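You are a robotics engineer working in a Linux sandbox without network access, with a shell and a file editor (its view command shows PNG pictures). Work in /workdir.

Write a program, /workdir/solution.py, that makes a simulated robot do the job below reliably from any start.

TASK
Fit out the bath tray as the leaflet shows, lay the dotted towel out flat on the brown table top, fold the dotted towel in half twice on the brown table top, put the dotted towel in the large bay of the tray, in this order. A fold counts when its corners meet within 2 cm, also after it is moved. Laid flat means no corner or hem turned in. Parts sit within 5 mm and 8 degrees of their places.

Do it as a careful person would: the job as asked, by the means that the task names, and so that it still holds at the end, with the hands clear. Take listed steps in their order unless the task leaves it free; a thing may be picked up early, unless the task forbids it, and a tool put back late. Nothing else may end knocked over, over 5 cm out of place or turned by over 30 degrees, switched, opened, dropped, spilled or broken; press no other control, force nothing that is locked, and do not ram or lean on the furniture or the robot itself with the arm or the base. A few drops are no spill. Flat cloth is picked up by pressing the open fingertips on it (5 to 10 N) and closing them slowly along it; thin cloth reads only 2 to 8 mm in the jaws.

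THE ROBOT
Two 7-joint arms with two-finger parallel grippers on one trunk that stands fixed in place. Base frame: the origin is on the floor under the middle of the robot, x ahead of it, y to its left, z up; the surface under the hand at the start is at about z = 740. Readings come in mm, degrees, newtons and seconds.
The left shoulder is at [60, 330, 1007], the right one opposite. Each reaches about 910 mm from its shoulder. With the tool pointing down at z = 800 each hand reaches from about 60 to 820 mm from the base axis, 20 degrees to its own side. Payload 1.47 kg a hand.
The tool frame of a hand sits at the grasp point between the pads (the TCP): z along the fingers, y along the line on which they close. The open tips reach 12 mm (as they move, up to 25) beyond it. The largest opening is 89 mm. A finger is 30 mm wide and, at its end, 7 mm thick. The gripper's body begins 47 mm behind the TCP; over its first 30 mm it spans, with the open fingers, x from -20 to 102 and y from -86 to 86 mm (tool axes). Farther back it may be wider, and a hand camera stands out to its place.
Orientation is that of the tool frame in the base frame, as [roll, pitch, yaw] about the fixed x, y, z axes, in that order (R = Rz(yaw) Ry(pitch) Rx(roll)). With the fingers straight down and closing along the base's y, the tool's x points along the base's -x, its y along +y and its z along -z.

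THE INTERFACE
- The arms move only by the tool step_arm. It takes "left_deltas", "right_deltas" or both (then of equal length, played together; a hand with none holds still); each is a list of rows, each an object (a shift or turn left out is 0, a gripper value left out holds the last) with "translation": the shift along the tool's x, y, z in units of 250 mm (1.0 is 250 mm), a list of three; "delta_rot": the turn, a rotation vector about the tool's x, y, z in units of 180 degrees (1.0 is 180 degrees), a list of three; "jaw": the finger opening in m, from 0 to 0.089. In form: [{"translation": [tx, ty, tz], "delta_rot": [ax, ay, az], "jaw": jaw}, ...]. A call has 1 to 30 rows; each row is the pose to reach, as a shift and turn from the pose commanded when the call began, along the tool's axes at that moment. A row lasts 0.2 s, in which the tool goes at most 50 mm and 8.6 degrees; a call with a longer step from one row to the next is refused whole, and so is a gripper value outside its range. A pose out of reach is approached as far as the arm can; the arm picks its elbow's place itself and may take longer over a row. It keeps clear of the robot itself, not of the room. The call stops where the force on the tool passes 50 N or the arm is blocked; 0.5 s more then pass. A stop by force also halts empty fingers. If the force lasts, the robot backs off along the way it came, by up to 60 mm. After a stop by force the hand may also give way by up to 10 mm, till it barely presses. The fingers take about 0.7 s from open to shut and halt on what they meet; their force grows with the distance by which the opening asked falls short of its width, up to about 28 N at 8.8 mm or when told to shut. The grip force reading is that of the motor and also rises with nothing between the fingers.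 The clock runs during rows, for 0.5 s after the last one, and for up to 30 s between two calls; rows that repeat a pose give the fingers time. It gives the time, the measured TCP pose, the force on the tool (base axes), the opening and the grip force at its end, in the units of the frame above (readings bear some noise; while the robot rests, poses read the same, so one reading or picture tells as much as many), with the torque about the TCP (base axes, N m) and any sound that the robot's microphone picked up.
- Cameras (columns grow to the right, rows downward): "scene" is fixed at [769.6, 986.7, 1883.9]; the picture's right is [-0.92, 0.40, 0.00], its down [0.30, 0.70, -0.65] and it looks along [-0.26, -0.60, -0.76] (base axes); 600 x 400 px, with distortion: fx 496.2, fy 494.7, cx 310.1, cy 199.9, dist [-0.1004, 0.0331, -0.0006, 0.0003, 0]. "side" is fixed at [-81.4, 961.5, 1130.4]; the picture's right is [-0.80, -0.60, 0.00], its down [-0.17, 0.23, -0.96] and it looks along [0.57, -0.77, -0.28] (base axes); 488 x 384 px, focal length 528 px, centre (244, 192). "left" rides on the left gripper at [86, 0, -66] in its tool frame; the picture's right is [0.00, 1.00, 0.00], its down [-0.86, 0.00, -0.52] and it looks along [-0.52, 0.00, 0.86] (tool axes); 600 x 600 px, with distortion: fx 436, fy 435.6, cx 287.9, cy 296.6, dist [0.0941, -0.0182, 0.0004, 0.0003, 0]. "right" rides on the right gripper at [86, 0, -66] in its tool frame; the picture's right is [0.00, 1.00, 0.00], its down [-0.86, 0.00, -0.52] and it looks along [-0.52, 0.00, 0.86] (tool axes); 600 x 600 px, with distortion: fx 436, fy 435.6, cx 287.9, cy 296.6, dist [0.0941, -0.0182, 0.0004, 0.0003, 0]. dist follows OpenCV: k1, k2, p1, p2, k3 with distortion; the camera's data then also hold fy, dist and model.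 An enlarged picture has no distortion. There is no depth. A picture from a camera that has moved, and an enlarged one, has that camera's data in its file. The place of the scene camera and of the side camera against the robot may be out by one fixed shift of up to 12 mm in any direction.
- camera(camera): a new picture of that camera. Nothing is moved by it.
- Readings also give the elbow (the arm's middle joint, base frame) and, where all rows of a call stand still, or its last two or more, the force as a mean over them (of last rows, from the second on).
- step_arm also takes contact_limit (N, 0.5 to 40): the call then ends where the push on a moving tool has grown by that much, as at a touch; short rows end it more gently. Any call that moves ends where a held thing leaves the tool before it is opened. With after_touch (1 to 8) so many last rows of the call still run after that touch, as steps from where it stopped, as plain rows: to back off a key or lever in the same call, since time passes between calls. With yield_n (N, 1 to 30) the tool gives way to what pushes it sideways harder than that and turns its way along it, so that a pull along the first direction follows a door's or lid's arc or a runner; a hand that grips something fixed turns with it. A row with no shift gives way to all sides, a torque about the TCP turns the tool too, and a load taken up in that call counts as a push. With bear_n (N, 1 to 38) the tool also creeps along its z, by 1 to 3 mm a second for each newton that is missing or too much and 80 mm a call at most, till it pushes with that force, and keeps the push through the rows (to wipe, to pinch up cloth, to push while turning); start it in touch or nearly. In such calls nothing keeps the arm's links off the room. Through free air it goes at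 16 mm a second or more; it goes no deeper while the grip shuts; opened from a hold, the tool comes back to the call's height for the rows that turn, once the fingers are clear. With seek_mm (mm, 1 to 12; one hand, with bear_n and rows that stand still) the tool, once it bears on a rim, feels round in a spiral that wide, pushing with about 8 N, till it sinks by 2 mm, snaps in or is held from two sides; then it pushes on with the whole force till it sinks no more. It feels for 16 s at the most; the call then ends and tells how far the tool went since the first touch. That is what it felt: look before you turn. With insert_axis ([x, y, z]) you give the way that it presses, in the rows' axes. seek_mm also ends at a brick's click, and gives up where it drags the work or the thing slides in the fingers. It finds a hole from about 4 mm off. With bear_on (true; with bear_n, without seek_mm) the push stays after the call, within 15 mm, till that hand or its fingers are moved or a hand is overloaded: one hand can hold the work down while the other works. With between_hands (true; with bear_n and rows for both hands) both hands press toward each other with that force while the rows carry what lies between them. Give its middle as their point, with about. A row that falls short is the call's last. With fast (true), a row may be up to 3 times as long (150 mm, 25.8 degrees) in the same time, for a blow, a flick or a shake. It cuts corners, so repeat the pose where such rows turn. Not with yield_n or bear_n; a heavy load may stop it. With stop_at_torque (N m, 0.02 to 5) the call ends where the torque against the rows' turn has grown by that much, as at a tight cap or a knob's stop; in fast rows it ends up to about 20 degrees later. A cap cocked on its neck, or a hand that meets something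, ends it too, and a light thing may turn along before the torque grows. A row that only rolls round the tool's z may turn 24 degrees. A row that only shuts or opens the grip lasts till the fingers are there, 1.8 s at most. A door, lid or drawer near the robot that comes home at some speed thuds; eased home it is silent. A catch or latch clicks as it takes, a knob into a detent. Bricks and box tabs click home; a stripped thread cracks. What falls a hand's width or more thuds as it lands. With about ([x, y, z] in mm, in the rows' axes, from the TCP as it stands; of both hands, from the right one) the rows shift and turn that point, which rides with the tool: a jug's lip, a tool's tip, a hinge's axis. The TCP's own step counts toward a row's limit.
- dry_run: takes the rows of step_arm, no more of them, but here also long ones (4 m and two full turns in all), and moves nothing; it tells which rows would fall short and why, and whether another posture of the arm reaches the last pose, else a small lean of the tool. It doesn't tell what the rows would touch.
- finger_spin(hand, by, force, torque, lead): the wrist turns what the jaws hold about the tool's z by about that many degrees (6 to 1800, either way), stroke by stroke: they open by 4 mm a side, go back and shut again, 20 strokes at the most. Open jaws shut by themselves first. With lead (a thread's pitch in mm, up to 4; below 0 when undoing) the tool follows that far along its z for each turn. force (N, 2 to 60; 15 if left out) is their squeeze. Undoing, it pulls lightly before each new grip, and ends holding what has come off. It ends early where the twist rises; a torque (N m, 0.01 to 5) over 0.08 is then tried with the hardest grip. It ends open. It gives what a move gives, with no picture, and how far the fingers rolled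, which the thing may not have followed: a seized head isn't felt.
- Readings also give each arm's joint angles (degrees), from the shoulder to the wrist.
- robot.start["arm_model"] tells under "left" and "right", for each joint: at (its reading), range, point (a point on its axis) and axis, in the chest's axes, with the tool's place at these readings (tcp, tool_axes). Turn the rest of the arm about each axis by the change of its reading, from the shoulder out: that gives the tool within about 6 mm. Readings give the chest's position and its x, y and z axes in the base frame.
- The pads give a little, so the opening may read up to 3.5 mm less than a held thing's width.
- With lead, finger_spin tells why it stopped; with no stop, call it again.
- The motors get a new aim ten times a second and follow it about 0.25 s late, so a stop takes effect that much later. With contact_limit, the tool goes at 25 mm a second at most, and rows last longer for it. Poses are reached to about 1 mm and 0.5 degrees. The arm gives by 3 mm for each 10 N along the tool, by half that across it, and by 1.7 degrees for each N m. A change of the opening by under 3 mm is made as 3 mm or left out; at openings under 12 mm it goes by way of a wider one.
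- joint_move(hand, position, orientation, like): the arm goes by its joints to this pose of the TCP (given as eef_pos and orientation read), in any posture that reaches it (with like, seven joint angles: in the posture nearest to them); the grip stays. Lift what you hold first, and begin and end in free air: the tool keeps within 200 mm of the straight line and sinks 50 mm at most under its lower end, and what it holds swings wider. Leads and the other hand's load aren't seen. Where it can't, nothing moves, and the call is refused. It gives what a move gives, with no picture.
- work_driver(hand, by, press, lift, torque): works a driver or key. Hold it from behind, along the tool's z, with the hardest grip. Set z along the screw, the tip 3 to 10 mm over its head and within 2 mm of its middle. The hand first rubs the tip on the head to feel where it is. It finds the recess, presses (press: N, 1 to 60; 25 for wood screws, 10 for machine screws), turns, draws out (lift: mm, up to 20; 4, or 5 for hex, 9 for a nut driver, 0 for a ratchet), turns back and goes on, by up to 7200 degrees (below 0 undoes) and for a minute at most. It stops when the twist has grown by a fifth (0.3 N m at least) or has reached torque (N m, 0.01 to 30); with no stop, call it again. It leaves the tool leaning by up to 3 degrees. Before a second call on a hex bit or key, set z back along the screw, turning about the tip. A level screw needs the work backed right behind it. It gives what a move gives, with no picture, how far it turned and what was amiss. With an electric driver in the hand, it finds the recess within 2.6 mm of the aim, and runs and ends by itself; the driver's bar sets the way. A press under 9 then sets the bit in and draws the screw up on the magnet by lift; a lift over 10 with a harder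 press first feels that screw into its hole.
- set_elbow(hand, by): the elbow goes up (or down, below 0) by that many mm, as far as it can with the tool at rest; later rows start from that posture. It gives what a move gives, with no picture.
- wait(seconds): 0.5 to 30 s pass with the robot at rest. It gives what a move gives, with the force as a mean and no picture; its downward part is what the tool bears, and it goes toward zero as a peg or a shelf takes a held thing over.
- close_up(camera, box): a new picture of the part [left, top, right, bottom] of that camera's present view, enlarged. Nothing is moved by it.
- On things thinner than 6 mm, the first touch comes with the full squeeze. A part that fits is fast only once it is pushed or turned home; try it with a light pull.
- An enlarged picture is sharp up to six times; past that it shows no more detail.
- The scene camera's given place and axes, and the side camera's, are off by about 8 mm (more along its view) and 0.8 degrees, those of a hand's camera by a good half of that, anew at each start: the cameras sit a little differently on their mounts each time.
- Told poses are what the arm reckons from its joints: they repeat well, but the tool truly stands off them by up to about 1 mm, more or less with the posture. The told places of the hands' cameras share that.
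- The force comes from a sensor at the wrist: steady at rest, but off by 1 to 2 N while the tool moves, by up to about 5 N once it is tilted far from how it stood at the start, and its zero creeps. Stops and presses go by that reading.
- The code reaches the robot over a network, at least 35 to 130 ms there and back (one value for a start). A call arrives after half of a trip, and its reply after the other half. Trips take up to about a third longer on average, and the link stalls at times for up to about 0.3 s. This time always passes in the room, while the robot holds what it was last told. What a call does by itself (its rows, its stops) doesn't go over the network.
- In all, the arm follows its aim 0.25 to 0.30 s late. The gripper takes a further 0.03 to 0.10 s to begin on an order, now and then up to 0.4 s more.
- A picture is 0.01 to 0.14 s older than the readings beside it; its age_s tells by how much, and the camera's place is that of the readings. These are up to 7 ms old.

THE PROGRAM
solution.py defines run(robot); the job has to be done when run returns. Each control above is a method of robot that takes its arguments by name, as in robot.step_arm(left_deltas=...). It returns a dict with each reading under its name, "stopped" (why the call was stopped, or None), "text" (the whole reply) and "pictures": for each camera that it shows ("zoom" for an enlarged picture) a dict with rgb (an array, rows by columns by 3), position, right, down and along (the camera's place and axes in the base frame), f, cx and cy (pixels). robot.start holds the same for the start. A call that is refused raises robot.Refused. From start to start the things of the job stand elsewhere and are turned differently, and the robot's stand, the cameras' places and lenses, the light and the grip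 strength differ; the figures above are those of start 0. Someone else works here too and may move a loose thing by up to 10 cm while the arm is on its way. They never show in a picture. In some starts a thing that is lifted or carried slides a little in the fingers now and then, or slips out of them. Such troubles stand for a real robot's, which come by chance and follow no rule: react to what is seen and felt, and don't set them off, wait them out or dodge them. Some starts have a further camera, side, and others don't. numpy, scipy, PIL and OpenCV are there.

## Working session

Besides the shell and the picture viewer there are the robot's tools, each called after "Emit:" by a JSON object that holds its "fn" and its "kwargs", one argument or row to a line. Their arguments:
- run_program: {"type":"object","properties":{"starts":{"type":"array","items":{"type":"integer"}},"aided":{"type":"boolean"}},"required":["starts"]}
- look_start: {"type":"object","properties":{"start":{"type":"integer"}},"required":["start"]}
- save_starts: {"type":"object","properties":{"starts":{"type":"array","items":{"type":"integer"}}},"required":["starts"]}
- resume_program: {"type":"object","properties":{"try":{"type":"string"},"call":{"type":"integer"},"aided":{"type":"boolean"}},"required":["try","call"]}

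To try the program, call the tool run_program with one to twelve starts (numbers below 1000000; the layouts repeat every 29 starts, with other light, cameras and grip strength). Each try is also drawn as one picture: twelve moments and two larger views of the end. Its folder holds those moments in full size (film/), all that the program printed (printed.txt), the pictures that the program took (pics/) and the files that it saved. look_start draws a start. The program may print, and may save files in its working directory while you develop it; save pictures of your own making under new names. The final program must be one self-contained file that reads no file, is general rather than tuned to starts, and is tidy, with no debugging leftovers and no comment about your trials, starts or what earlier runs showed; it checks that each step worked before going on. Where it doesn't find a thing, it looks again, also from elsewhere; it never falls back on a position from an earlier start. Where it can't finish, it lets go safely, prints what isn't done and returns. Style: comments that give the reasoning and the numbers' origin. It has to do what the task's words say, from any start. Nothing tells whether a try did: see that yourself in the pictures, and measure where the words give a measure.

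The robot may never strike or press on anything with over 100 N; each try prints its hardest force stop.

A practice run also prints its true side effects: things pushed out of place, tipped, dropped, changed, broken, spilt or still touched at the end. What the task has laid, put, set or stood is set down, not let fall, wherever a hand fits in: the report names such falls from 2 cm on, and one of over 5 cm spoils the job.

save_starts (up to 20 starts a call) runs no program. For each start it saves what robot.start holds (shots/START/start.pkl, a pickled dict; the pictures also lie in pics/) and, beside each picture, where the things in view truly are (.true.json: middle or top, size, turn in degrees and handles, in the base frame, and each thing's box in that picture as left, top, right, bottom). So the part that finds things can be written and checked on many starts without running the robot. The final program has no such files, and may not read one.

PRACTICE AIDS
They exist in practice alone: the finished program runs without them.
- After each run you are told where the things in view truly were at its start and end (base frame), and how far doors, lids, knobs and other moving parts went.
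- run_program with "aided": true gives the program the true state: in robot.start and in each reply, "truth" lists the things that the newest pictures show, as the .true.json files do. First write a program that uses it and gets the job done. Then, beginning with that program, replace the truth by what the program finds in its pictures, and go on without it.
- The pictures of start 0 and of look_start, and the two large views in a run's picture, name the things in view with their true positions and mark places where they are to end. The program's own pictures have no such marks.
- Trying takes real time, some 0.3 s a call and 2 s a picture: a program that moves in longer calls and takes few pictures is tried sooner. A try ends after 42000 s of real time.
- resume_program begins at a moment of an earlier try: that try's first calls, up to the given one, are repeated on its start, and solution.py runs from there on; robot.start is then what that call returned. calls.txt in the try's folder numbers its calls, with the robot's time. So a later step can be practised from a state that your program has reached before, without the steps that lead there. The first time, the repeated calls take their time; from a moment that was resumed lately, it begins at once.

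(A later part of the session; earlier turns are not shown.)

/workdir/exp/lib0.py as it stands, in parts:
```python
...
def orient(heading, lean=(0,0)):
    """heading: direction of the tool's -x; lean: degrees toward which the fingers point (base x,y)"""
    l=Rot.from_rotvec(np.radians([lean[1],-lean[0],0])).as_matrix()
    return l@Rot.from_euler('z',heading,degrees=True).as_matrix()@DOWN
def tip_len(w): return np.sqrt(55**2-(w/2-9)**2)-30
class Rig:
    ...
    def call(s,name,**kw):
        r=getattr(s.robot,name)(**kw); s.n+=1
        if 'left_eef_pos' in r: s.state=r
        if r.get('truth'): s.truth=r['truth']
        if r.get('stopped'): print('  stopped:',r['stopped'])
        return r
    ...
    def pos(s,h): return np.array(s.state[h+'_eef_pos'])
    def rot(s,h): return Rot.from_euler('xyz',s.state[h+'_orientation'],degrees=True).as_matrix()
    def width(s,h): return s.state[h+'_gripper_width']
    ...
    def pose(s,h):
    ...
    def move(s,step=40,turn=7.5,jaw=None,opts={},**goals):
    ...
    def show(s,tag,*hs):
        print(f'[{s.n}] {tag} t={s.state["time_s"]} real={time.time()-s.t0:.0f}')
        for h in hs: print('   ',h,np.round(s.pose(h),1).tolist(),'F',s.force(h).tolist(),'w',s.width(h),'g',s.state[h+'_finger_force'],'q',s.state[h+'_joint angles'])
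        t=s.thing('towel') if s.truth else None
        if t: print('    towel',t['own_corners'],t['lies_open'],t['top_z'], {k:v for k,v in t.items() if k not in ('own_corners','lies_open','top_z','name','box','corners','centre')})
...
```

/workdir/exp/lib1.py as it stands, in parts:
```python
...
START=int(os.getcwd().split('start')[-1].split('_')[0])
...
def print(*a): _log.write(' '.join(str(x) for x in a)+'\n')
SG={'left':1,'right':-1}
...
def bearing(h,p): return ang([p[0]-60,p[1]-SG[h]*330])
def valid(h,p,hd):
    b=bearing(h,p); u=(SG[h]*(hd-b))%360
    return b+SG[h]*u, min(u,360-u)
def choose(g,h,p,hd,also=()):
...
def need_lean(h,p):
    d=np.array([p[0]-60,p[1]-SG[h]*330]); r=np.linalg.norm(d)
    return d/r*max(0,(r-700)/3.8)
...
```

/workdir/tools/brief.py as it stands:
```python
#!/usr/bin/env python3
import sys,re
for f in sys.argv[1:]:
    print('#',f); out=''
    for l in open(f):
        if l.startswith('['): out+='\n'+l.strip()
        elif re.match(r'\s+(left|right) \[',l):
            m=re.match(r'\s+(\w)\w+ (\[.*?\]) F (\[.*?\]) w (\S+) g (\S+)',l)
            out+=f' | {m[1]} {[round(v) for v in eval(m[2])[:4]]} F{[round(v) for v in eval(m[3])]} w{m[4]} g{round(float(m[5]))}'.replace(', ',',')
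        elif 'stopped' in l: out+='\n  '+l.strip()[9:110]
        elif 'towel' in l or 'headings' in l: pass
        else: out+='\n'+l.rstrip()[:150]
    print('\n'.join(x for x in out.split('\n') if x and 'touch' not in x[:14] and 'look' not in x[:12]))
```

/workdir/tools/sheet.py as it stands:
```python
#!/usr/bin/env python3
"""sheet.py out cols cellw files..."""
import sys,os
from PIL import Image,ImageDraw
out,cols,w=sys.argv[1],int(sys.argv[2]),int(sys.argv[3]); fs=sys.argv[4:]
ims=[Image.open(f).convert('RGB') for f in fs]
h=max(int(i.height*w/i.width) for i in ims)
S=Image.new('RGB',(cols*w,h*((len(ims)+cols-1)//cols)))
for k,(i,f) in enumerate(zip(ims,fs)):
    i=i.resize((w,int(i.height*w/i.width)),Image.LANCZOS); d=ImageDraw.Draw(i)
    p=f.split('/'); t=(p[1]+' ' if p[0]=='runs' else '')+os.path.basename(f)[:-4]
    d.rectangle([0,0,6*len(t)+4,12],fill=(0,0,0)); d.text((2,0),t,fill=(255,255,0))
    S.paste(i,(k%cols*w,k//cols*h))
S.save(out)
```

View /tmp/v/a.png

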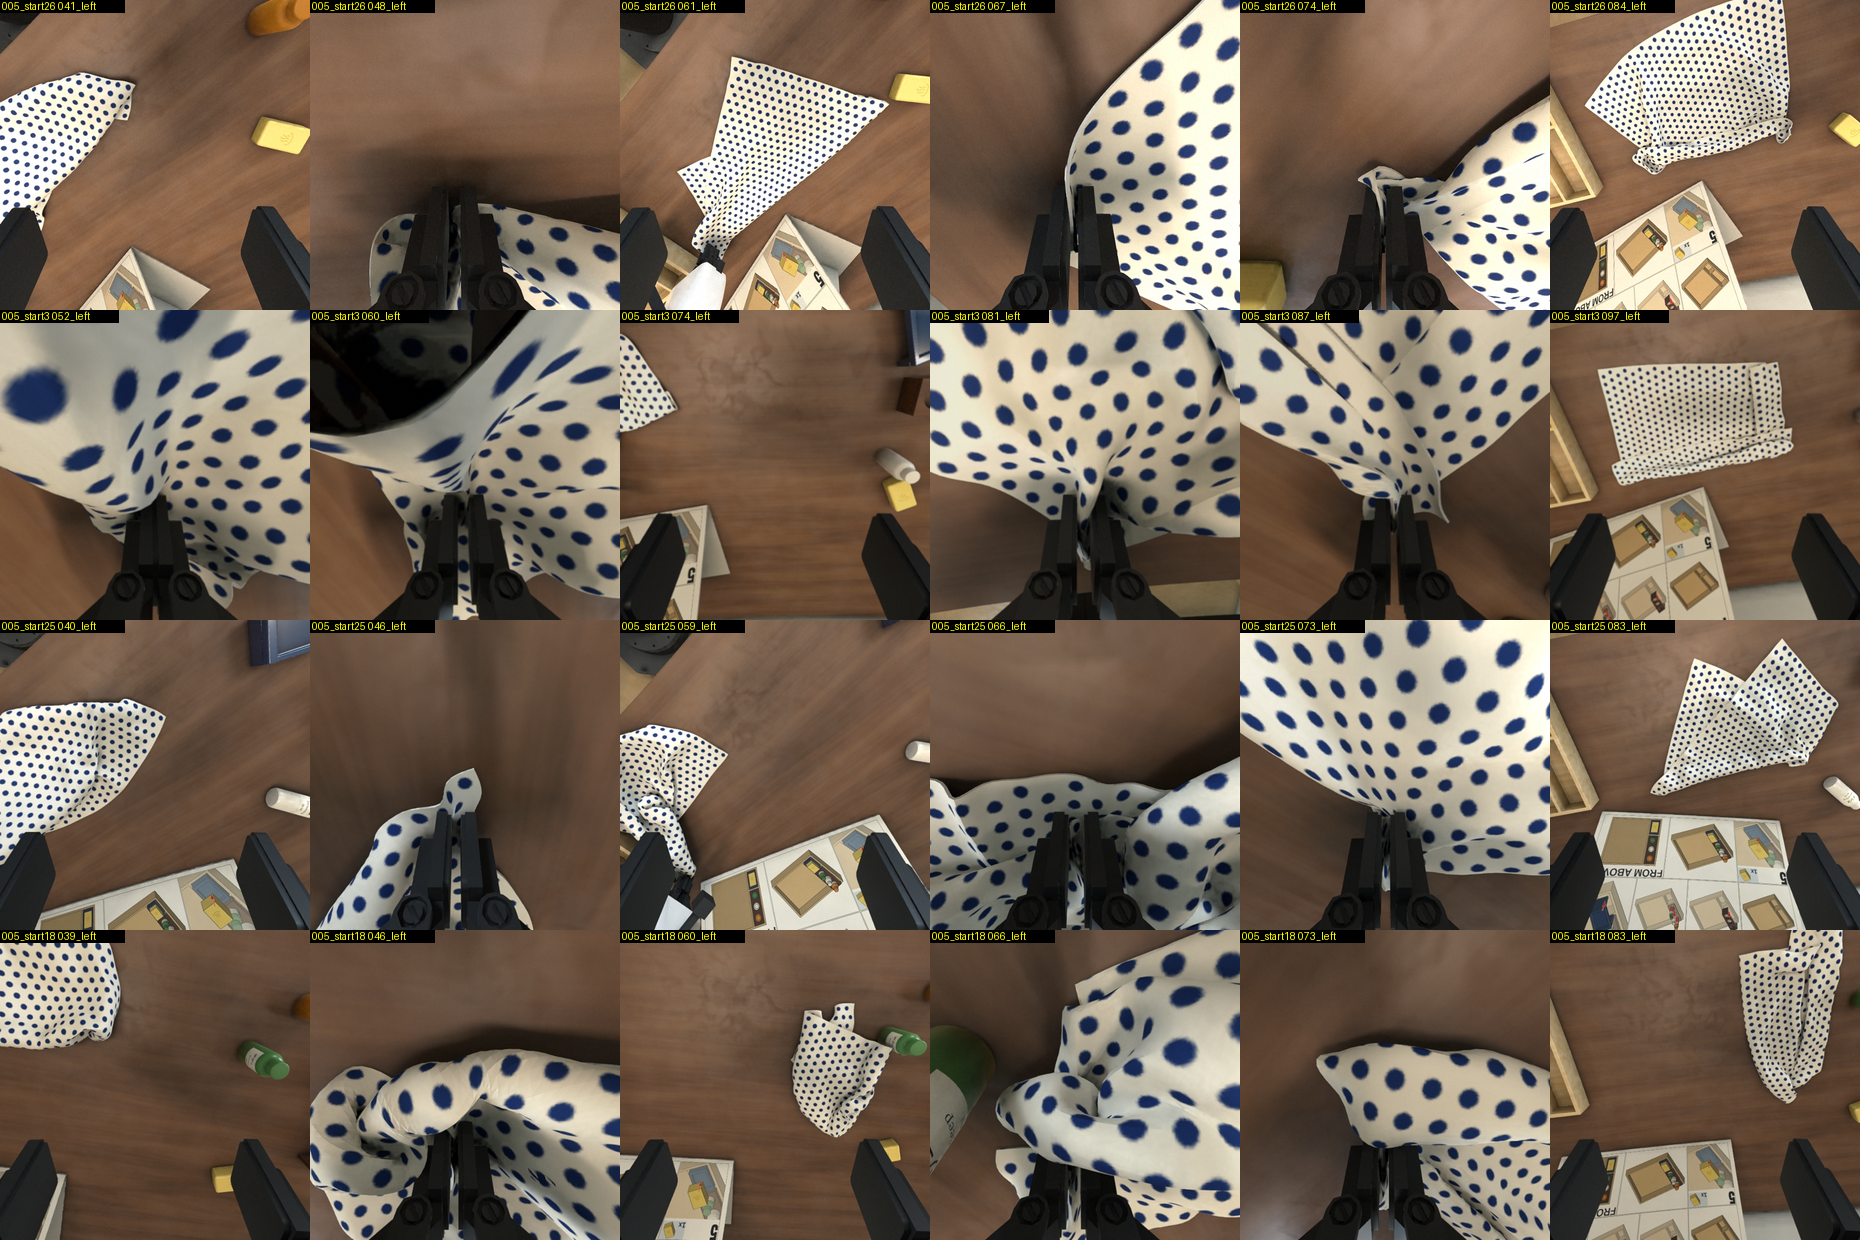

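```bash
cd /workdir; grep -A1 -E "hung" runs/005_start{18,15,26,3}/log.txt | grep right | cut -c6-200; grep -A3 -E "look" runs/005_start26/log.txt | grep towel; grep -A3 -E "stretched" runs/005_start{26,3}/log.txt | grep towel
cat > /tmp/r.py <<'E'
import json,numpy as np,cv2,sys
from PIL import Image
def load(f):
    p=json.load(open(f[:-4]+'.json')); p['rgb']=np.array(Image.open(f).convert('RGB')); return p
def project(p,X):
    c=(X-np.array(p['position']))@np.array([p['right'],p['down'],p['along']]).T
    x,y=c[...,0]/c[...,2],c[...,1]/c[...,2]; k=p.get('dist',[0]*5); r=x*x+y*y; d=1+k[0]*r+k[1]*r*r
    return np.stack([p['f']*(x*d+2*k[2]*x*y+k[3]*(r+2*x*x))+p['cx'],p.get('fy',p['f'])*(y*d+k[2]*(r+2*y*y)+2*k[3]*x*y)+p['cy']],-1)
p=load('runs/005_start26/pics/061_left.png')
xs=np.arange(680,300,-.5); ys=np.arange(330,-200,-.5)
X=np.stack([*np.meshgrid(xs,ys,indexing='ij'),np.full((len(xs),len(ys)),742.)],-1)
uv=project(p,X).astype(np.float32)-.5
Image.fromarray(cv2.remap(p['rgb'],uv[...,0],uv[...,1],cv2.INTER_CUBIC)).save('/tmp/v/a.png')
E
python3 /tmp/r.py
```

```text
005_start18/log.txt-    right [478.3, 181.3, 1157.2, -21.1, 9.3, 9.3] F [0.9, 0.2, -1.3] w 2.8 g 28.0 q [57.5, 46.1, -28.0, 22.1, 21.3, 100.5, -112.6]
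005_start15/log.txt-    right [485.1, 177.1, 1147.5, -114.5, 8.6, 8.7] F [0.6, -0.8, -0.9] w 1.7 g 28.2 q [59.5, 45.3, -34.1, 26.5, 25.6, 99.2, -21.4]
005_start26/log.txt-    right [443.1, 165.9, 1220.1, -1.9, 11.5, 11.2] F [-0.1, 0.1, -0.7] w 3.4 g 25.9 q [53.2, 37.5, 0.5, 24.6, -3.0, 102.1, -125.5]
005_start3/log.txt-    right [485.5, 147.0, 1200.6, -95.2, 10.9, 11.0] F [-0.1, 0.2, 0.1] w 2.3 g 26.8 q [62.4, 45.0, -62.6, 23.9, 49.2, 105.6, -46.3]
    towel [[489.0, 9.0, 741.0], [602.0, -14.0, 752.0], [402.0, -54.0, 767.0], [342.0, -68.0, 741.0]] 0.21 799.0 {}
    towel [[403.0, 6.0, 741.0], [454.0, 167.0, 743.0], [540.0, -129.0, 741.0], [427.0, -142.0, 922.0]] 0.32 955.0 {}
    towel [[371.0, 160.0, 753.0], [579.0, 245.0, 741.0], [431.0, -61.0, 748.0], [567.0, -139.0, 759.0]] 0.5 793.0 {}
    towel [[572.0, 209.0, 787.0], [332.0, 231.0, 741.0], [424.0, -163.0, 744.0], [546.0, -108.0, 741.0]] 0.64 787.0 {}
runs/005_start26/log.txt-    towel [[271.0, 168.0, 859.0], [331.0, 288.0, 977.0], [334.0, -35.0, 849.0], [316.0, -136.0, 1023.0]] 0.24 1059.0 {}
runs/005_start26/log.txt-    towel [[329.0, 226.0, 1094.0], [423.0, 157.0, 831.0], [390.0, -141.0, 868.0], [319.0, -108.0, 1073.0]] 0.15 1106.0 {}
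runs/005_start3/log.txt-    towel [[367.0, -64.0, 741.0], [502.0, -50.0, 742.0], [376.0, -205.0, 797.0], [381.0, -241.0, 1026.0]] 0.18 1057.0 {}
runs/005_start3/log.txt-    towel [[402.0, 231.0, 1042.0], [399.0, 178.0, 914.0], [404.0, -90.0, 846.0], [393.0, -153.0, 1077.0]] 0.13 1109.0 {}
```

View /tmp/v/a.png

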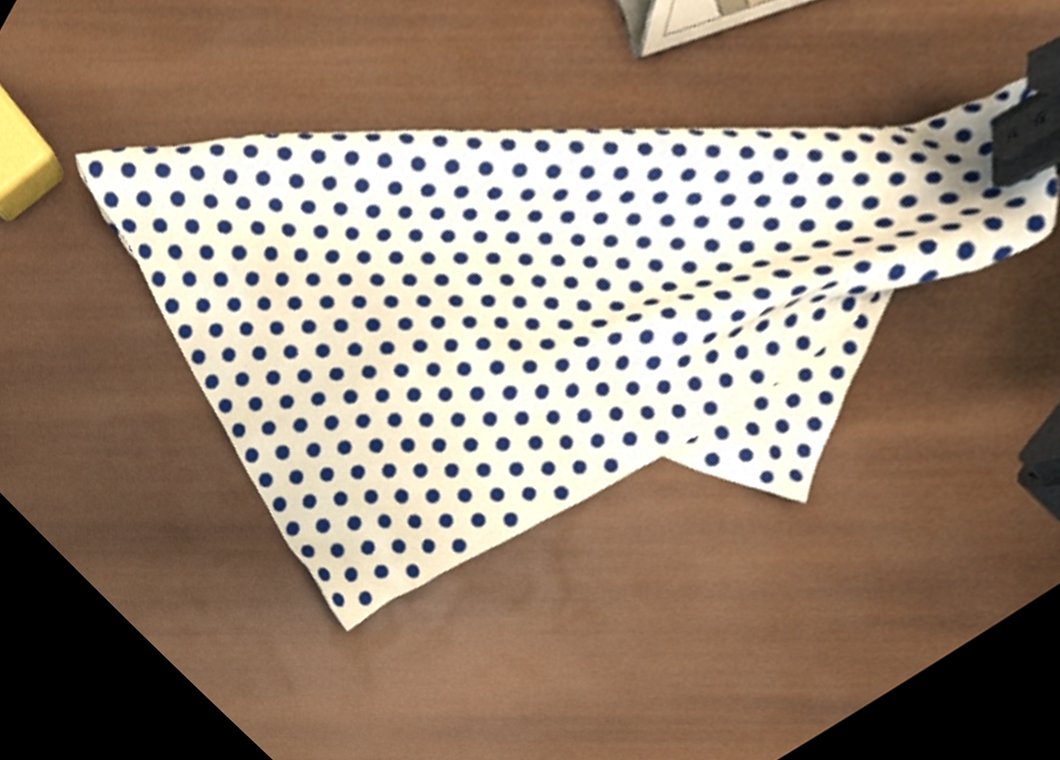

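```bash
cd /workdir
cat > /tmp/e.py <<'E'
import pickle
def cam_pose(cam,hd,lean):
    R=orient(hd,lean); return [*(np.array(cam)-R@np.array([86,0,-66])),hd,*lean]
@wrap
def run(g):
    shots=[]
    def snap(h,tag,box=None):
        r=g.call('close_up',camera=h,box=box) if box else g.call('camera',camera=h)
        p=r['pictures']['zoom' if box else h]; shots.append(dict(tag=tag,hand=h,pic=p,truth=r.get('truth'),pos=g.pos(h),rot=g.rot(h),w=g.width(h))); g.show(tag,h)
        pickle.dump(shots,open('shots.pkl','wb'))
    things={t['name']:t for t in g.truth}
    g.move(**{h:[*g.pos(h)[:2],1100] for h in SG},step=48)
    for h in SG:
        q=cam_pose([520,SG[h]*330,1220],SG[h]*180,(20,0))
        g.call('joint_move',hand=h,position=[float(v) for v in q[:3]],orientation=[float(v) for v in Rot.from_matrix(orient(q[3],q[4:])).as_euler('xyz',degrees=True)],like=[0,-20,0,90,0,70,0])
        snap(h,'survey')
    g.move(left=cam_pose([740,420,1200],180,(26,0)),right=cam_pose([720,-200,1200],-180,(32,0)),step=48)
    for h in SG: snap(h,'survey')
    g.move(left=cam_pose([700,160,1200],180,(26,0)),right=cam_pose([620,-420,1150],-180,(22,0)),step=48)
    for h in SG: snap(h,'survey')
    T=np.array(things['cypress bath tray']['centre'])
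    for hd,dx,dy in ((-180,40,105),(-180,-70,105),(-90,0,90),(-15,20,90)):
        g.move(right=[T[0]+dx,T[1]+dy,900,hd,0,0],step=48); snap('right','tray')
        if START==26:
            snap('right','trayz',[200,0,500,300]);snap('right','trayz',[150,200,450,500])
    g.move(right=[350,-400,1050,-90],step=48)
    for n,t in things.items():
        if not any(k in n for k in ('bottle','soap')): continue
        c=t['centre']; hd=choose(g,'left',c,t['yaw']+90)
        if 'small' in n: hd=g.pose('left')[3]
        if c[0]>T[0]+80: hd=bearing('left',c)+(50 if g.pose('left')[3]<180 else 310)
        g.move(left=[[min(g.pos('left')[0],T[0]+60),g.pos('left')[1],920],[min(c[0],T[0]+60),c[1],920,hd,0,0],[c[0],c[1],880,hd,*need_lean('left',c)]],step=48); snap('left',n)
        if START==26:
            snap('left',n+' z',[140,120,440,420])
            for a in (0,90):
                hh=choose(g,'left',c,t['yaw']+a); f=np.array([np.cos(np.radians(hh)),np.sin(np.radians(hh))])
                if f[0]<-0.3: hh=valid('left',c,hh+180)[0]; f=-f
                g.move(left=[[c[0],c[1],920,hh,0,0],[*(np.array(c[:2])-f*130),890,hh,*(f*22)]],step=48); snap('left',n+' side',[170,170,410,410])
                g.move(left=[c[0],c[1],920,hh,0,0],step=48)
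E
cat exp/lib0.py exp/lib1.py /tmp/e.py > solution.py; cp /tmp/e.py exp/e3.py
```

```text
(no output)
```

Emit:
{"fn": "run_program", "kwargs": {
  "starts": [26,2,4,7,14,17,20,21,23,24,9,10],
  "aided": true
}}

```text
start 26: the program ran to its end; ended at 149 s after 88 calls; force stops 0; side effects: none; picture: runs/006_start26/film.png
truly, at the start (base frame, mm): bottle stand middle [401.0, 242.0, 765.0], turned -117.0 degrees; small shampoo bottle middle [460.0, 375.0, 785.0], turned 163.0 degrees; small conditioner bottle middle [631.0, 419.0, 785.0], turned 152.0 degrees; small body wash bottle middle [619.0, 313.0, 785.0], turned 110.0 degrees; blue soap dish middle [450.0, 474.0, 765.0], turned -14.0 degrees; yuzu soap middle [536.0, 279.0, 753.0], turned 129.0 degrees; dotted towel middle [477.0, 4.0, 762.0], its own corners [[489.0, 9.0, 741.0], [602.0, -14.0, 752.0], [402.0, -54.0, 767.0], [342.0, -68.0, 741.0]], 21% lying open; brown table top top [640.0, -50.0, 740.0], turned -90.0 degrees; large bay of the tray top [475.0, -380.0, 746.0], turned -90.0 degrees; cypress bath tray middle [475.0, -350.0, 761.0], turned -90.0 degrees; leaflet middle [804.0, -154.0, 873.0], turned -72.0 degrees
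truly, at the end (base frame, mm): bottle stand middle [401.0, 242.0, 765.0], turned -117.0 degrees; small shampoo bottle middle [460.0, 375.0, 785.0], turned 163.0 degrees; small conditioner bottle middle [631.0, 419.0, 785.0], turned 152.0 degrees; small body wash bottle middle [619.0, 313.0, 785.0], turned 110.0 degrees; blue soap dish middle [450.0, 474.0, 765.0], turned -14.0 degrees; yuzu soap middle [536.0, 279.0, 753.0], turned 129.0 degrees; dotted towel middle [477.0, 4.0, 762.0], its own corners [[489.0, 9.0, 741.0], [602.0, -14.0, 752.0], [402.0, -54.0, 767.0], [342.0, -68.0, 741.0]], 21% lying open; brown table top top [640.0, -50.0, 740.0], turned -90.0 degrees; large bay of the tray top [475.0, -380.0, 746.0], turned -90.0 degrees; cypress bath tray middle [475.0, -350.0, 761.0], turned -90.0 degrees

start 2: the program ran to its end; ended at 45 s after 32 calls; force stops 0; side effects: none; picture: runs/006_start2/film.png
truly, at the start (base frame, mm): bottle stand middle [430.0, 383.0, 765.0], turned 119.0 degrees; small shampoo bottle middle [240.0, 450.0, 785.0], turned 43.0 degrees; small conditioner bottle middle [472.0, 263.0, 785.0], turned 93.0 degrees; small body wash bottle middle [322.0, 480.0, 785.0], turned 105.0 degrees; blue soap dish middle [708.0, 456.0, 765.0], turned -17.0 degrees; yuzu soap middle [423.0, 525.0, 753.0], turned -126.0 degrees; dotted towel middle [379.0, 52.0, 763.0], its own corners [[408.0, 62.0, 741.0], [503.0, 31.0, 752.0], [308.0, -28.0, 781.0], [230.0, 4.0, 741.0]], 23% lying open; brown table top top [540.0, 50.0, 740.0], turned -90.0 degrees; large bay of the tray top [375.0, -280.0, 746.0], turned -90.0 degrees; cypress bath tray middle [375.0, -250.0, 761.0], turned -90.0 degrees; leaflet middle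 [717.0, 99.0, 873.0], turned -87.0 degrees
truly, at the end (base frame, mm): bottle stand middle [430.0, 383.0, 765.0], turned 119.0 degrees; small shampoo bottle middle [240.0, 450.0, 785.0], turned 43.0 degrees; small conditioner bottle middle [472.0, 263.0, 785.0], turned 93.0 degrees; small body wash bottle middle [322.0, 480.0, 785.0], turned 105.0 degrees; blue soap dish middle [708.0, 456.0, 765.0], turned -17.0 degrees; yuzu soap middle [423.0, 525.0, 753.0], turned -126.0 degrees; dotted towel middle [379.0, 52.0, 763.0], its own corners [[408.0, 62.0, 741.0], [503.0, 31.0, 752.0], [308.0, -28.0, 781.0], [230.0, 4.0, 741.0]], 23% lying open; brown table top top [540.0, 50.0, 740.0], turned -90.0 degrees; large bay of the tray top [375.0, -280.0, 746.0], turned -90.0 degrees; cypress bath tray middle [375.0, -250.0, 761.0], turned -90.0 degrees

start 4: the program ran to its end; ended at 49 s after 32 calls; force stops 0; side effects: none; picture: runs/006_start4/film.png
truly, at the start (base frame, mm): bottle stand middle [465.0, 158.0, 765.0], turned 16.0 degrees; small shampoo bottle middle [661.0, 404.0, 785.0], turned -16.0 degrees; small conditioner bottle middle [546.0, 96.0, 785.0], turned -80.0 degrees; small body wash bottle middle [483.0, 293.0, 785.0], turned -110.0 degrees; blue soap dish middle [656.0, 152.0, 765.0], turned 83.0 degrees; yuzu soap middle [650.0, 247.0, 753.0], turned 53.0 degrees; dotted towel middle [608.0, -66.0, 762.0], its own corners [[630.0, -52.0, 741.0], [735.0, -116.0, 747.0], [554.0, -17.0, 769.0], [448.0, -56.0, 741.0]], 20% lying open; brown table top top [740.0, -100.0, 740.0], turned -90.0 degrees; large bay of the tray top [575.0, -430.0, 746.0], turned -90.0 degrees; cypress bath tray middle [575.0, -400.0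, 761.0], turned -90.0 degrees
truly, at the end (base frame, mm): bottle stand middle [465.0, 158.0, 765.0], turned 16.0 degrees; small shampoo bottle middle [661.0, 404.0, 785.0], turned -16.0 degrees; small conditioner bottle middle [546.0, 96.0, 785.0], turned -80.0 degrees; small body wash bottle middle [483.0, 293.0, 785.0], turned -110.0 degrees; blue soap dish middle [656.0, 152.0, 765.0], turned 83.0 degrees; yuzu soap middle [650.0, 247.0, 753.0], turned 53.0 degrees; dotted towel middle [608.0, -66.0, 762.0], its own corners [[630.0, -52.0, 741.0], [735.0, -116.0, 747.0], [554.0, -17.0, 769.0], [448.0, -56.0, 741.0]], 20% lying open; brown table top top [740.0, -100.0, 740.0], turned -90.0 degrees; large bay of the tray top [575.0, -430.0, 746.0], turned -90.0 degrees; cypress bath tray middle [575.0, -400.0, 761.0], turned -90.0 degrees; leaflet middle [876.0, -63.0, 873.0], turned -81.0 degrees

start 7: the program ran to its end; ended at 49 s after 32 calls; force stops 0; side effects: none; picture: runs/006_start7/film.png
truly, at the start (base frame, mm): bottle stand middle [767.0, 445.0, 765.0], turned 135.0 degrees; small shampoo bottle middle [623.0, 425.0, 785.0], turned -60.0 degrees; small conditioner bottle middle [629.0, 133.0, 785.0], turned 141.0 degrees; small body wash bottle middle [724.0, 132.0, 785.0], turned 148.0 degrees; blue soap dish middle [531.0, 209.0, 765.0], turned 86.0 degrees; yuzu soap middle [486.0, 416.0, 753.0], turned 162.0 degrees; dotted towel middle [579.0, 29.0, 760.0], its own corners [[593.0, 45.0, 741.0], [706.0, -8.0, 757.0], [492.0, 23.0, 751.0], [407.0, 63.0, 743.0]], 24% lying open; brown table top top [740.0, -100.0, 740.0], turned -90.0 degrees; large bay of the tray top [575.0, -430.0, 746.0], turned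 -90.0 degrees; cypress bath tray middle [575.0, -400.0, 761.0], turned -90.0 degrees; leaflet middle [899.0, -186.0, 873.0], turned -85.0 degrees
truly, at the end (base frame, mm): bottle stand middle [767.0, 445.0, 765.0], turned 135.0 degrees; small shampoo bottle middle [623.0, 425.0, 785.0], turned -60.0 degrees; small conditioner bottle middle [629.0, 133.0, 785.0], turned 141.0 degrees; small body wash bottle middle [724.0, 132.0, 785.0], turned 148.0 degrees; blue soap dish middle [531.0, 209.0, 765.0], turned 86.0 degrees; yuzu soap middle [486.0, 416.0, 753.0], turned 162.0 degrees; dotted towel middle [579.0, 29.0, 760.0], its own corners [[593.0, 45.0, 741.0], [706.0, -8.0, 757.0], [492.0, 23.0, 751.0], [407.0, 63.0, 743.0]], 24% lying open; brown table top top [740.0, -100.0, 740.0], turned -90.0 degrees; large bay of the tray top [575.0, -430.0, 746.0], turned -90.0 degrees; cypress bath tray middle [575.0, -400.0, 761.0], turned -90.0 degrees

start 14: the program ran to its end; ended at 47 s after 32 calls; force stops 0; side effects: none; picture: runs/006_start14/film.png
truly, at the start (base frame, mm): bottle stand middle [423.0, 249.0, 765.0], turned -146.0 degrees; small shampoo bottle middle [602.0, 292.0, 785.0], turned -131.0 degrees; small conditioner bottle middle [706.0, 352.0, 785.0], turned 52.0 degrees; small body wash bottle middle [535.0, 246.0, 785.0], turned 42.0 degrees; blue soap dish middle [463.0, 438.0, 765.0], turned -133.0 degrees; yuzu soap middle [547.0, 156.0, 753.0], turned 16.0 degrees; dotted towel middle [502.0, 15.0, 760.0], its own corners [[527.0, 22.0, 741.0], [618.0, -38.0, 748.0], [395.0, 24.0, 756.0], [334.0, 52.0, 741.0]], 24% lying open; brown table top top [640.0, -50.0, 740.0], turned -90.0 degrees; large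 bay of the tray top [475.0, -380.0, 746.0], turned -90.0 degrees; cypress bath tray middle [475.0, -350.0, 761.0], turned -90.0 degrees
truly, at the end (base frame, mm): bottle stand middle [423.0, 249.0, 765.0], turned -146.0 degrees; small shampoo bottle middle [602.0, 292.0, 785.0], turned -131.0 degrees; small conditioner bottle middle [706.0, 352.0, 785.0], turned 52.0 degrees; small body wash bottle middle [535.0, 246.0, 785.0], turned 42.0 degrees; blue soap dish middle [463.0, 438.0, 765.0], turned -133.0 degrees; yuzu soap middle [547.0, 156.0, 753.0], turned 16.0 degrees; dotted towel middle [502.0, 15.0, 760.0], its own corners [[527.0, 22.0, 741.0], [618.0, -38.0, 748.0], [395.0, 24.0, 756.0], [334.0, 52.0, 741.0]], 24% lying open; brown table top top [640.0, -50.0, 740.0], turned -90.0 degrees; large bay of the tray top [475.0, -380.0, 746.0], turned -90.0 degrees; cypress bath tray middle [475.0, -350.0, 761.0], turned -90.0 degrees; leaflet middle [854.0, 25.0, 873.0], turned -85.0 degrees

start 17: the program ran to its end; ended at 46 s after 32 calls; force stops 0; side effects: none; picture: runs/006_start17/film.png
truly, at the start (base frame, mm): bottle stand middle [513.0, 156.0, 765.0], turned 82.0 degrees; small shampoo bottle middle [758.0, 296.0, 785.0], turned 21.0 degrees; small conditioner bottle middle [657.0, 393.0, 785.0], turned 85.0 degrees; small body wash bottle middle [694.0, 173.0, 785.0], turned 105.0 degrees; blue soap dish middle [686.0, 270.0, 765.0], turned 168.0 degrees; yuzu soap middle [882.0, 335.0, 753.0], turned -49.0 degrees; dotted towel middle [602.0, 6.0, 762.0], its own corners [[626.0, 10.0, 741.0], [705.0, -62.0, 746.0], [528.0, 41.0, 759.0], [441.0, 28.0, 741.0]], 21% lying open; brown table top top [740.0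, -50.0, 740.0], turned -90.0 degrees; large bay of the tray top [575.0, -380.0, 746.0], turned -90.0 degrees; folded blue t-shirt middle [572.0, 1025.0, 771.0], turned -89.0 degrees; cypress bath tray middle [575.0, -350.0, 761.0], turned -90.0 degrees; folded blue t-shirt middle [575.0, 1030.0, 750.0], turned -91.0 degrees
truly, at the end (base frame, mm): bottle stand middle [513.0, 156.0, 765.0], turned 82.0 degrees; small shampoo bottle middle [758.0, 296.0, 785.0], turned 21.0 degrees; small conditioner bottle middle [657.0, 393.0, 785.0], turned 85.0 degrees; small body wash bottle middle [694.0, 173.0, 785.0], turned 105.0 degrees; blue soap dish middle [686.0, 270.0, 765.0], turned 168.0 degrees; yuzu soap middle [882.0, 335.0, 753.0], turned -49.0 degrees; dotted towel middle [602.0, 6.0, 762.0], its own corners [[626.0, 10.0, 741.0], [705.0, -62.0, 746.0], [528.0, 41.0, 759.0], [441.0, 28.0, 741.0]], 21% lying open; brown table top top [740.0, -50.0, 740.0], turned -90.0 degrees; large bay of the tray top [575.0, -380.0, 746.0], turned -90.0 degrees; cypress bath tray middle [575.0, -350.0, 761.0], turned -90.0 degrees; leaflet middle [902.0, -66.0, 873.0], turned -109.0 degrees

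start 20: the program ran to its end; ended at 46 s after 32 calls; force stops 0; side effects: none; picture: runs/006_start20/film.png
truly, at the start (base frame, mm): bottle stand middle [467.0, 221.0, 765.0], turned -10.0 degrees; small shampoo bottle middle [549.0, 373.0, 785.0], turned 178.0 degrees; small conditioner bottle middle [565.0, 451.0, 785.0], turned -113.0 degrees; small body wash bottle middle [636.0, 386.0, 785.0], turned 4.0 degrees; blue soap dish middle [754.0, 434.0, 765.0], turned 131.0 degrees; yuzu soap middle [716.0, 191.0, 753.0], turned 26.0 degrees; dotted towel middle [548.0, 5.0, 761.0], its own corners [[566.0, 15.0, 741.0], [676.0, -17.0, 753.0], [457.0, -33.0, 743.0], [377.0, 7.0, 741.0]], 23% lying open; brown table top top [690.0, -50.0, 740.0], turned -90.0 degrees; large bay of the tray top [525.0, -380.0, 746.0], turned -90.0 degrees; cypress bath tray middle [525.0, -350.0, 761.0], turned -90.0 degrees; leaflet middle [868.0, -141.0, 873.0], turned -98.0 degrees
truly, at the end (base frame, mm): bottle stand middle [467.0, 221.0, 765.0], turned -10.0 degrees; small shampoo bottle middle [549.0, 373.0, 785.0], turned 178.0 degrees; small conditioner bottle middle [565.0, 451.0, 785.0], turned -113.0 degrees; small body wash bottle middle [636.0, 386.0, 785.0], turned 4.0 degrees; blue soap dish middle [754.0, 434.0, 765.0], turned 131.0 degrees; yuzu soap middle [716.0, 191.0, 753.0], turned 26.0 degrees; dotted towel middle [548.0, 5.0, 761.0], its own corners [[566.0, 15.0, 741.0], [676.0, -17.0, 753.0], [457.0, -33.0, 743.0], [377.0, 7.0, 741.0]], 23% lying open; brown table top top [690.0, -50.0, 740.0], turned -90.0 degrees; large bay of the tray top [525.0, -380.0, 746.0], turned -90.0 degrees; cypress bath tray middle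 [525.0, -350.0, 761.0], turned -90.0 degrees; leaflet middle [868.0, -141.0, 873.0], turned -98.0 degrees

start 21: the program ran to its end; ended at 50 s after 32 calls; force stops 0; side effects: none; picture: runs/006_start21/film.png
truly, at the start (base frame, mm): bottle stand middle [484.0, 80.0, 765.0], turned -175.0 degrees; small shampoo bottle middle [597.0, 446.0, 785.0], turned 161.0 degrees; small conditioner bottle middle [593.0, 334.0, 785.0], turned 106.0 degrees; small body wash bottle middle [463.0, 275.0, 785.0], turned -165.0 degrees; blue soap dish middle [790.0, 138.0, 765.0], turned 160.0 degrees; yuzu soap middle [623.0, 179.0, 753.0], turned 59.0 degrees; dotted towel middle [593.0, -70.0, 760.0], its own corners [[623.0, -70.0, 741.0], [693.0, -141.0, 749.0], [520.0, -51.0, 752.0], [427.0, -26.0, 741.0]], 25% lying open; brown table top top [740.0, -150.0, 740.0], turned -90.0 degrees; large bay of the tray top [575.0, -480.0, 746.0], turned -90.0 degrees; cypress bath tray middle [575.0, -450.0, 761.0], turned -90.0 degrees
truly, at the end (base frame, mm): bottle stand middle [484.0, 80.0, 765.0], turned -175.0 degrees; small shampoo bottle middle [597.0, 446.0, 785.0], turned 161.0 degrees; small conditioner bottle middle [593.0, 334.0, 785.0], turned 106.0 degrees; small body wash bottle middle [463.0, 275.0, 785.0], turned -165.0 degrees; blue soap dish middle [790.0, 138.0, 765.0], turned 160.0 degrees; yuzu soap middle [623.0, 179.0, 753.0], turned 59.0 degrees; dotted towel middle [593.0, -70.0, 760.0], its own corners [[623.0, -70.0, 741.0], [693.0, -141.0, 749.0], [520.0, -51.0, 752.0], [427.0, -26.0, 741.0]], 25% lying open; brown table top top [740.0, -150.0, 740.0], turned -90.0 degrees; large bay of the tray top [575.0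, -480.0, 746.0], turned -90.0 degrees; cypress bath tray middle [575.0, -450.0, 761.0], turned -90.0 degrees

start 23: the program ran to its end; ended at 51 s after 32 calls; force stops 0; side effects: none; picture: runs/006_start23/film.png
truly, at the start (base frame, mm): bottle stand middle [558.0, 143.0, 765.0], turned -45.0 degrees; small shampoo bottle middle [504.0, 333.0, 785.0], turned -161.0 degrees; small conditioner bottle middle [709.0, 282.0, 785.0], turned -16.0 degrees; small body wash bottle middle [731.0, 47.0, 785.0], turned -162.0 degrees; blue soap dish middle [616.0, 273.0, 765.0], turned 98.0 degrees; yuzu soap middle [689.0, 382.0, 753.0], turned 11.0 degrees; dotted towel middle [634.0, 9.0, 763.0], its own corners [[656.0, -3.0, 741.0], [748.0, 1.0, 755.0], [556.0, 43.0, 767.0], [495.0, 33.0, 741.0]], 18% lying open; brown table top top [740.0, -100.0, 740.0], turned -90.0 degrees; large bay of the tray top [575.0, -430.0, 746.0], turned -90.0 degrees; cypress bath tray middle [575.0, -400.0, 761.0], turned -90.0 degrees
truly, at the end (base frame, mm): bottle stand middle [558.0, 143.0, 765.0], turned -45.0 degrees; small shampoo bottle middle [504.0, 333.0, 785.0], turned -161.0 degrees; small conditioner bottle middle [709.0, 282.0, 785.0], turned -16.0 degrees; small body wash bottle middle [731.0, 47.0, 785.0], turned -162.0 degrees; blue soap dish middle [616.0, 273.0, 765.0], turned 98.0 degrees; yuzu soap middle [689.0, 382.0, 753.0], turned 11.0 degrees; dotted towel middle [634.0, 9.0, 763.0], its own corners [[656.0, -3.0, 741.0], [748.0, 1.0, 755.0], [556.0, 43.0, 767.0], [495.0, 33.0, 741.0]], 18% lying open; brown table top top [740.0, -100.0, 740.0], turned -90.0 degrees; large bay of the tray top [575.0, -430.0, 746.0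], turned -90.0 degrees; cypress bath tray middle [575.0, -400.0, 761.0], turned -90.0 degrees

start 24: the program ran to its end; ended at 48 s after 32 calls; force stops 0; side effects: none; picture: runs/006_start24/film.png
truly, at the start (base frame, mm): bottle stand middle [533.0, 400.0, 765.0], turned 122.0 degrees; small shampoo bottle middle [861.0, 359.0, 785.0], turned -18.0 degrees; small conditioner bottle middle [663.0, 379.0, 785.0], turned -130.0 degrees; small body wash bottle middle [695.0, 509.0, 785.0], turned 144.0 degrees; blue soap dish middle [818.0, 467.0, 765.0], turned 9.0 degrees; yuzu soap middle [636.0, 228.0, 753.0], turned 20.0 degrees; dotted towel middle [575.0, 48.0, 759.0], its own corners [[601.0, 49.0, 741.0], [673.0, -35.0, 752.0], [469.0, 57.0, 748.0], [416.0, 105.0, 741.0]], 25% lying open; brown table top top [740.0, 0.0, 740.0], turned -90.0 degrees; large bay of the tray top [575.0, -330.0, 746.0], turned -90.0 degrees; cypress bath tray middle [575.0, -300.0, 761.0], turned -90.0 degrees
truly, at the end (base frame, mm): bottle stand middle [533.0, 400.0, 765.0], turned 122.0 degrees; small shampoo bottle middle [861.0, 359.0, 785.0], turned -18.0 degrees; small conditioner bottle middle [663.0, 379.0, 785.0], turned -130.0 degrees; small body wash bottle middle [695.0, 509.0, 785.0], turned 144.0 degrees; blue soap dish middle [818.0, 467.0, 765.0], turned 9.0 degrees; yuzu soap middle [636.0, 228.0, 753.0], turned 20.0 degrees; dotted towel middle [575.0, 48.0, 759.0], its own corners [[601.0, 49.0, 741.0], [673.0, -35.0, 752.0], [469.0, 57.0, 748.0], [416.0, 105.0, 741.0]], 25% lying open; brown table top top [740.0, 0.0, 740.0], turned -90.0 degrees; large bay of the tray top [575.0, -330.0, 746.0], turned -90.0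 degrees; cypress bath tray middle [575.0, -300.0, 761.0], turned -90.0 degrees; leaflet middle [969.0, -31.0, 873.0], turned -90.0 degrees

start 9: the program ran to its end; ended at 49 s after 32 calls; force stops 0; side effects: none; picture: runs/006_start9/film.png
truly, at the start (base frame, mm): bottle stand middle [690.0, 336.0, 765.0], turned -25.0 degrees; small shampoo bottle middle [536.0, 220.0, 785.0], turned 102.0 degrees; small conditioner bottle middle [474.0, 430.0, 785.0], turned 16.0 degrees; small body wash bottle middle [469.0, 172.0, 785.0], turned 85.0 degrees; blue soap dish middle [733.0, 496.0, 765.0], turned 137.0 degrees; yuzu soap middle [599.0, 505.0, 753.0], turned 58.0 degrees; dotted towel middle [604.0, 110.0, 760.0], its own corners [[617.0, 116.0, 741.0], [714.0, 52.0, 746.0], [512.0, 114.0, 765.0], [446.0, 110.0, 741.0]], 22% lying open; brown table top top [740.0, 0.0, 740.0], turned -90.0 degrees; large bay of the tray top [575.0, -330.0, 746.0], turned -90.0 degrees; cypress bath tray middle [575.0, -300.0, 761.0], turned -90.0 degrees; leaflet middle [836.0, -131.0, 873.0], turned -95.0 degrees
truly, at the end (base frame, mm): bottle stand middle [690.0, 336.0, 765.0], turned -25.0 degrees; small shampoo bottle middle [536.0, 220.0, 785.0], turned 102.0 degrees; small conditioner bottle middle [474.0, 430.0, 785.0], turned 16.0 degrees; small body wash bottle middle [469.0, 172.0, 785.0], turned 85.0 degrees; blue soap dish middle [733.0, 496.0, 765.0], turned 137.0 degrees; yuzu soap middle [599.0, 505.0, 753.0], turned 58.0 degrees; dotted towel middle [604.0, 110.0, 760.0], its own corners [[617.0, 116.0, 741.0], [714.0, 52.0, 746.0], [512.0, 114.0, 765.0], [446.0, 110.0, 741.0]], 22% lying open; large bay of the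 tray top [575.0, -330.0, 746.0], turned -90.0 degrees; cypress bath tray middle [575.0, -300.0, 761.0], turned -90.0 degrees

start 10: the program ran to its end; ended at 43 s after 32 calls; force stops 0; side effects: none; picture: runs/006_start10/film.png
truly, at the start (base frame, mm): bottle stand middle [406.0, 431.0, 765.0], turned 99.0 degrees; small shampoo bottle middle [357.0, 284.0, 785.0], turned -132.0 degrees; small conditioner bottle middle [367.0, 171.0, 785.0], turned 108.0 degrees; small body wash bottle middle [614.0, 226.0, 785.0], turned 38.0 degrees; blue soap dish middle [747.0, 184.0, 765.0], turned -18.0 degrees; yuzu soap middle [534.0, 188.0, 753.0], turned -9.0 degrees; dotted towel middle [429.0, -46.0, 762.0], its own corners [[433.0, -50.0, 741.0], [547.0, -91.0, 749.0], [334.0, -64.0, 766.0], [267.0, -65.0, 741.0]], 23% lying open; brown table top top [590.0, -100.0, 740.0], turned -90.0 degrees; large bay of the tray top [425.0, -430.0, 746.0], turned -90.0 degrees; cypress bath tray middle [425.0, -400.0, 761.0], turned -90.0 degrees; leaflet middle [713.0, -130.0, 873.0], turned -87.0 degrees; folded blue t-shirt middle [422.0, 975.0, 771.0], turned -89.0 degrees; folded blue t-shirt middle [425.0, 980.0, 750.0], turned -91.0 degrees
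truly, at the end (base frame, mm): bottle stand middle [406.0, 431.0, 765.0], turned 99.0 degrees; small shampoo bottle middle [357.0, 284.0, 785.0], turned -132.0 degrees; small conditioner bottle middle [367.0, 171.0, 785.0], turned 108.0 degrees; small body wash bottle middle [614.0, 226.0, 785.0], turned 38.0 degrees; blue soap dish middle [747.0, 184.0, 765.0], turned -18.0 degrees; yuzu soap middle [534.0, 188.0, 753.0], turned -9.0 degrees; dotted towel middle [429.0, -46.0, 762.0], its own corners [[433.0, -50.0, 741.0], [547.0, -91.0, 749.0], [334.0, -64.0, 766.0], [267.0, -65.0, 741.0]], 23% lying open; brown table top top [590.0, -100.0, 740.0], turned -90.0 degrees; large bay of the tray top [425.0, -430.0, 746.0], turned -90.0 degrees; cypress bath tray middle [425.0, -400.0, 761.0], turned -90.0 degrees; leaflet middle [713.0, -130.0, 873.0], turned -87.0 degrees
```

```bash
cd /workdir; python3 - <<'E'
import pickle,numpy as np
from PIL import Image
S=pickle.load(open('runs/006_start26/shots.pkl','rb'))
print([(i,s['tag']) for i,s in enumerate(S)])
sel=[s for s in S if (s['tag'].endswith(' z') or s['tag'].endswith('side')) and any(k in s['tag'] for k in ('stand','dish','soap','wash'))]
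ims=[np.array(Image.fromarray(s['pic']['rgb']).resize((450,450),Image.LANCZOS))[::-1,::-1] for s in sel]
Image.fromarray(np.hstack([np.vstack(ims[i*3:i*3+3]) for i in range(4)])).save('/tmp/v/a.png')
E
```

```text
[(0, 'survey'), (1, 'survey'), (2, 'survey'), (3, 'survey'), (4, 'survey'), (5, 'survey'), (6, 'tray'), (7, 'trayz'), (8, 'trayz'), (9, 'tray'), (10, 'trayz'), (11, 'trayz'), (12, 'tray'), (13, 'trayz'), (14, 'trayz'), (15, 'tray'), (16, 'trayz'), (17, 'trayz'), (18, 'bottle stand'), (19, 'bottle stand z'), (20, 'bottle stand side'), (21, 'bottle stand side'), (22, 'small shampoo bottle'), (23, 'small shampoo bottle z'), (24, 'small shampoo bottle side'), (25, 'small shampoo bottle side'), (26, 'small conditioner bottle'), (27, 'small conditioner bottle z'), (28, 'small conditioner bottle side'), (29, 'small conditioner bottle side'), (30, 'small body wash bottle'), (31, 'small body wash bottle z'), (32, 'small body wash bottle side'), (33, 'small body wash bottle side'), (34, 'blue soap dish'), (35, 'blue soap dish z'), (36, 'blue soap dish side'), (37, 'blue soap dish side'), (38, 'yuzu soap'), (39, 'yuzu soap z'), (40, 'yuzu soap side'), (41, 'yuzu soap side')]
```

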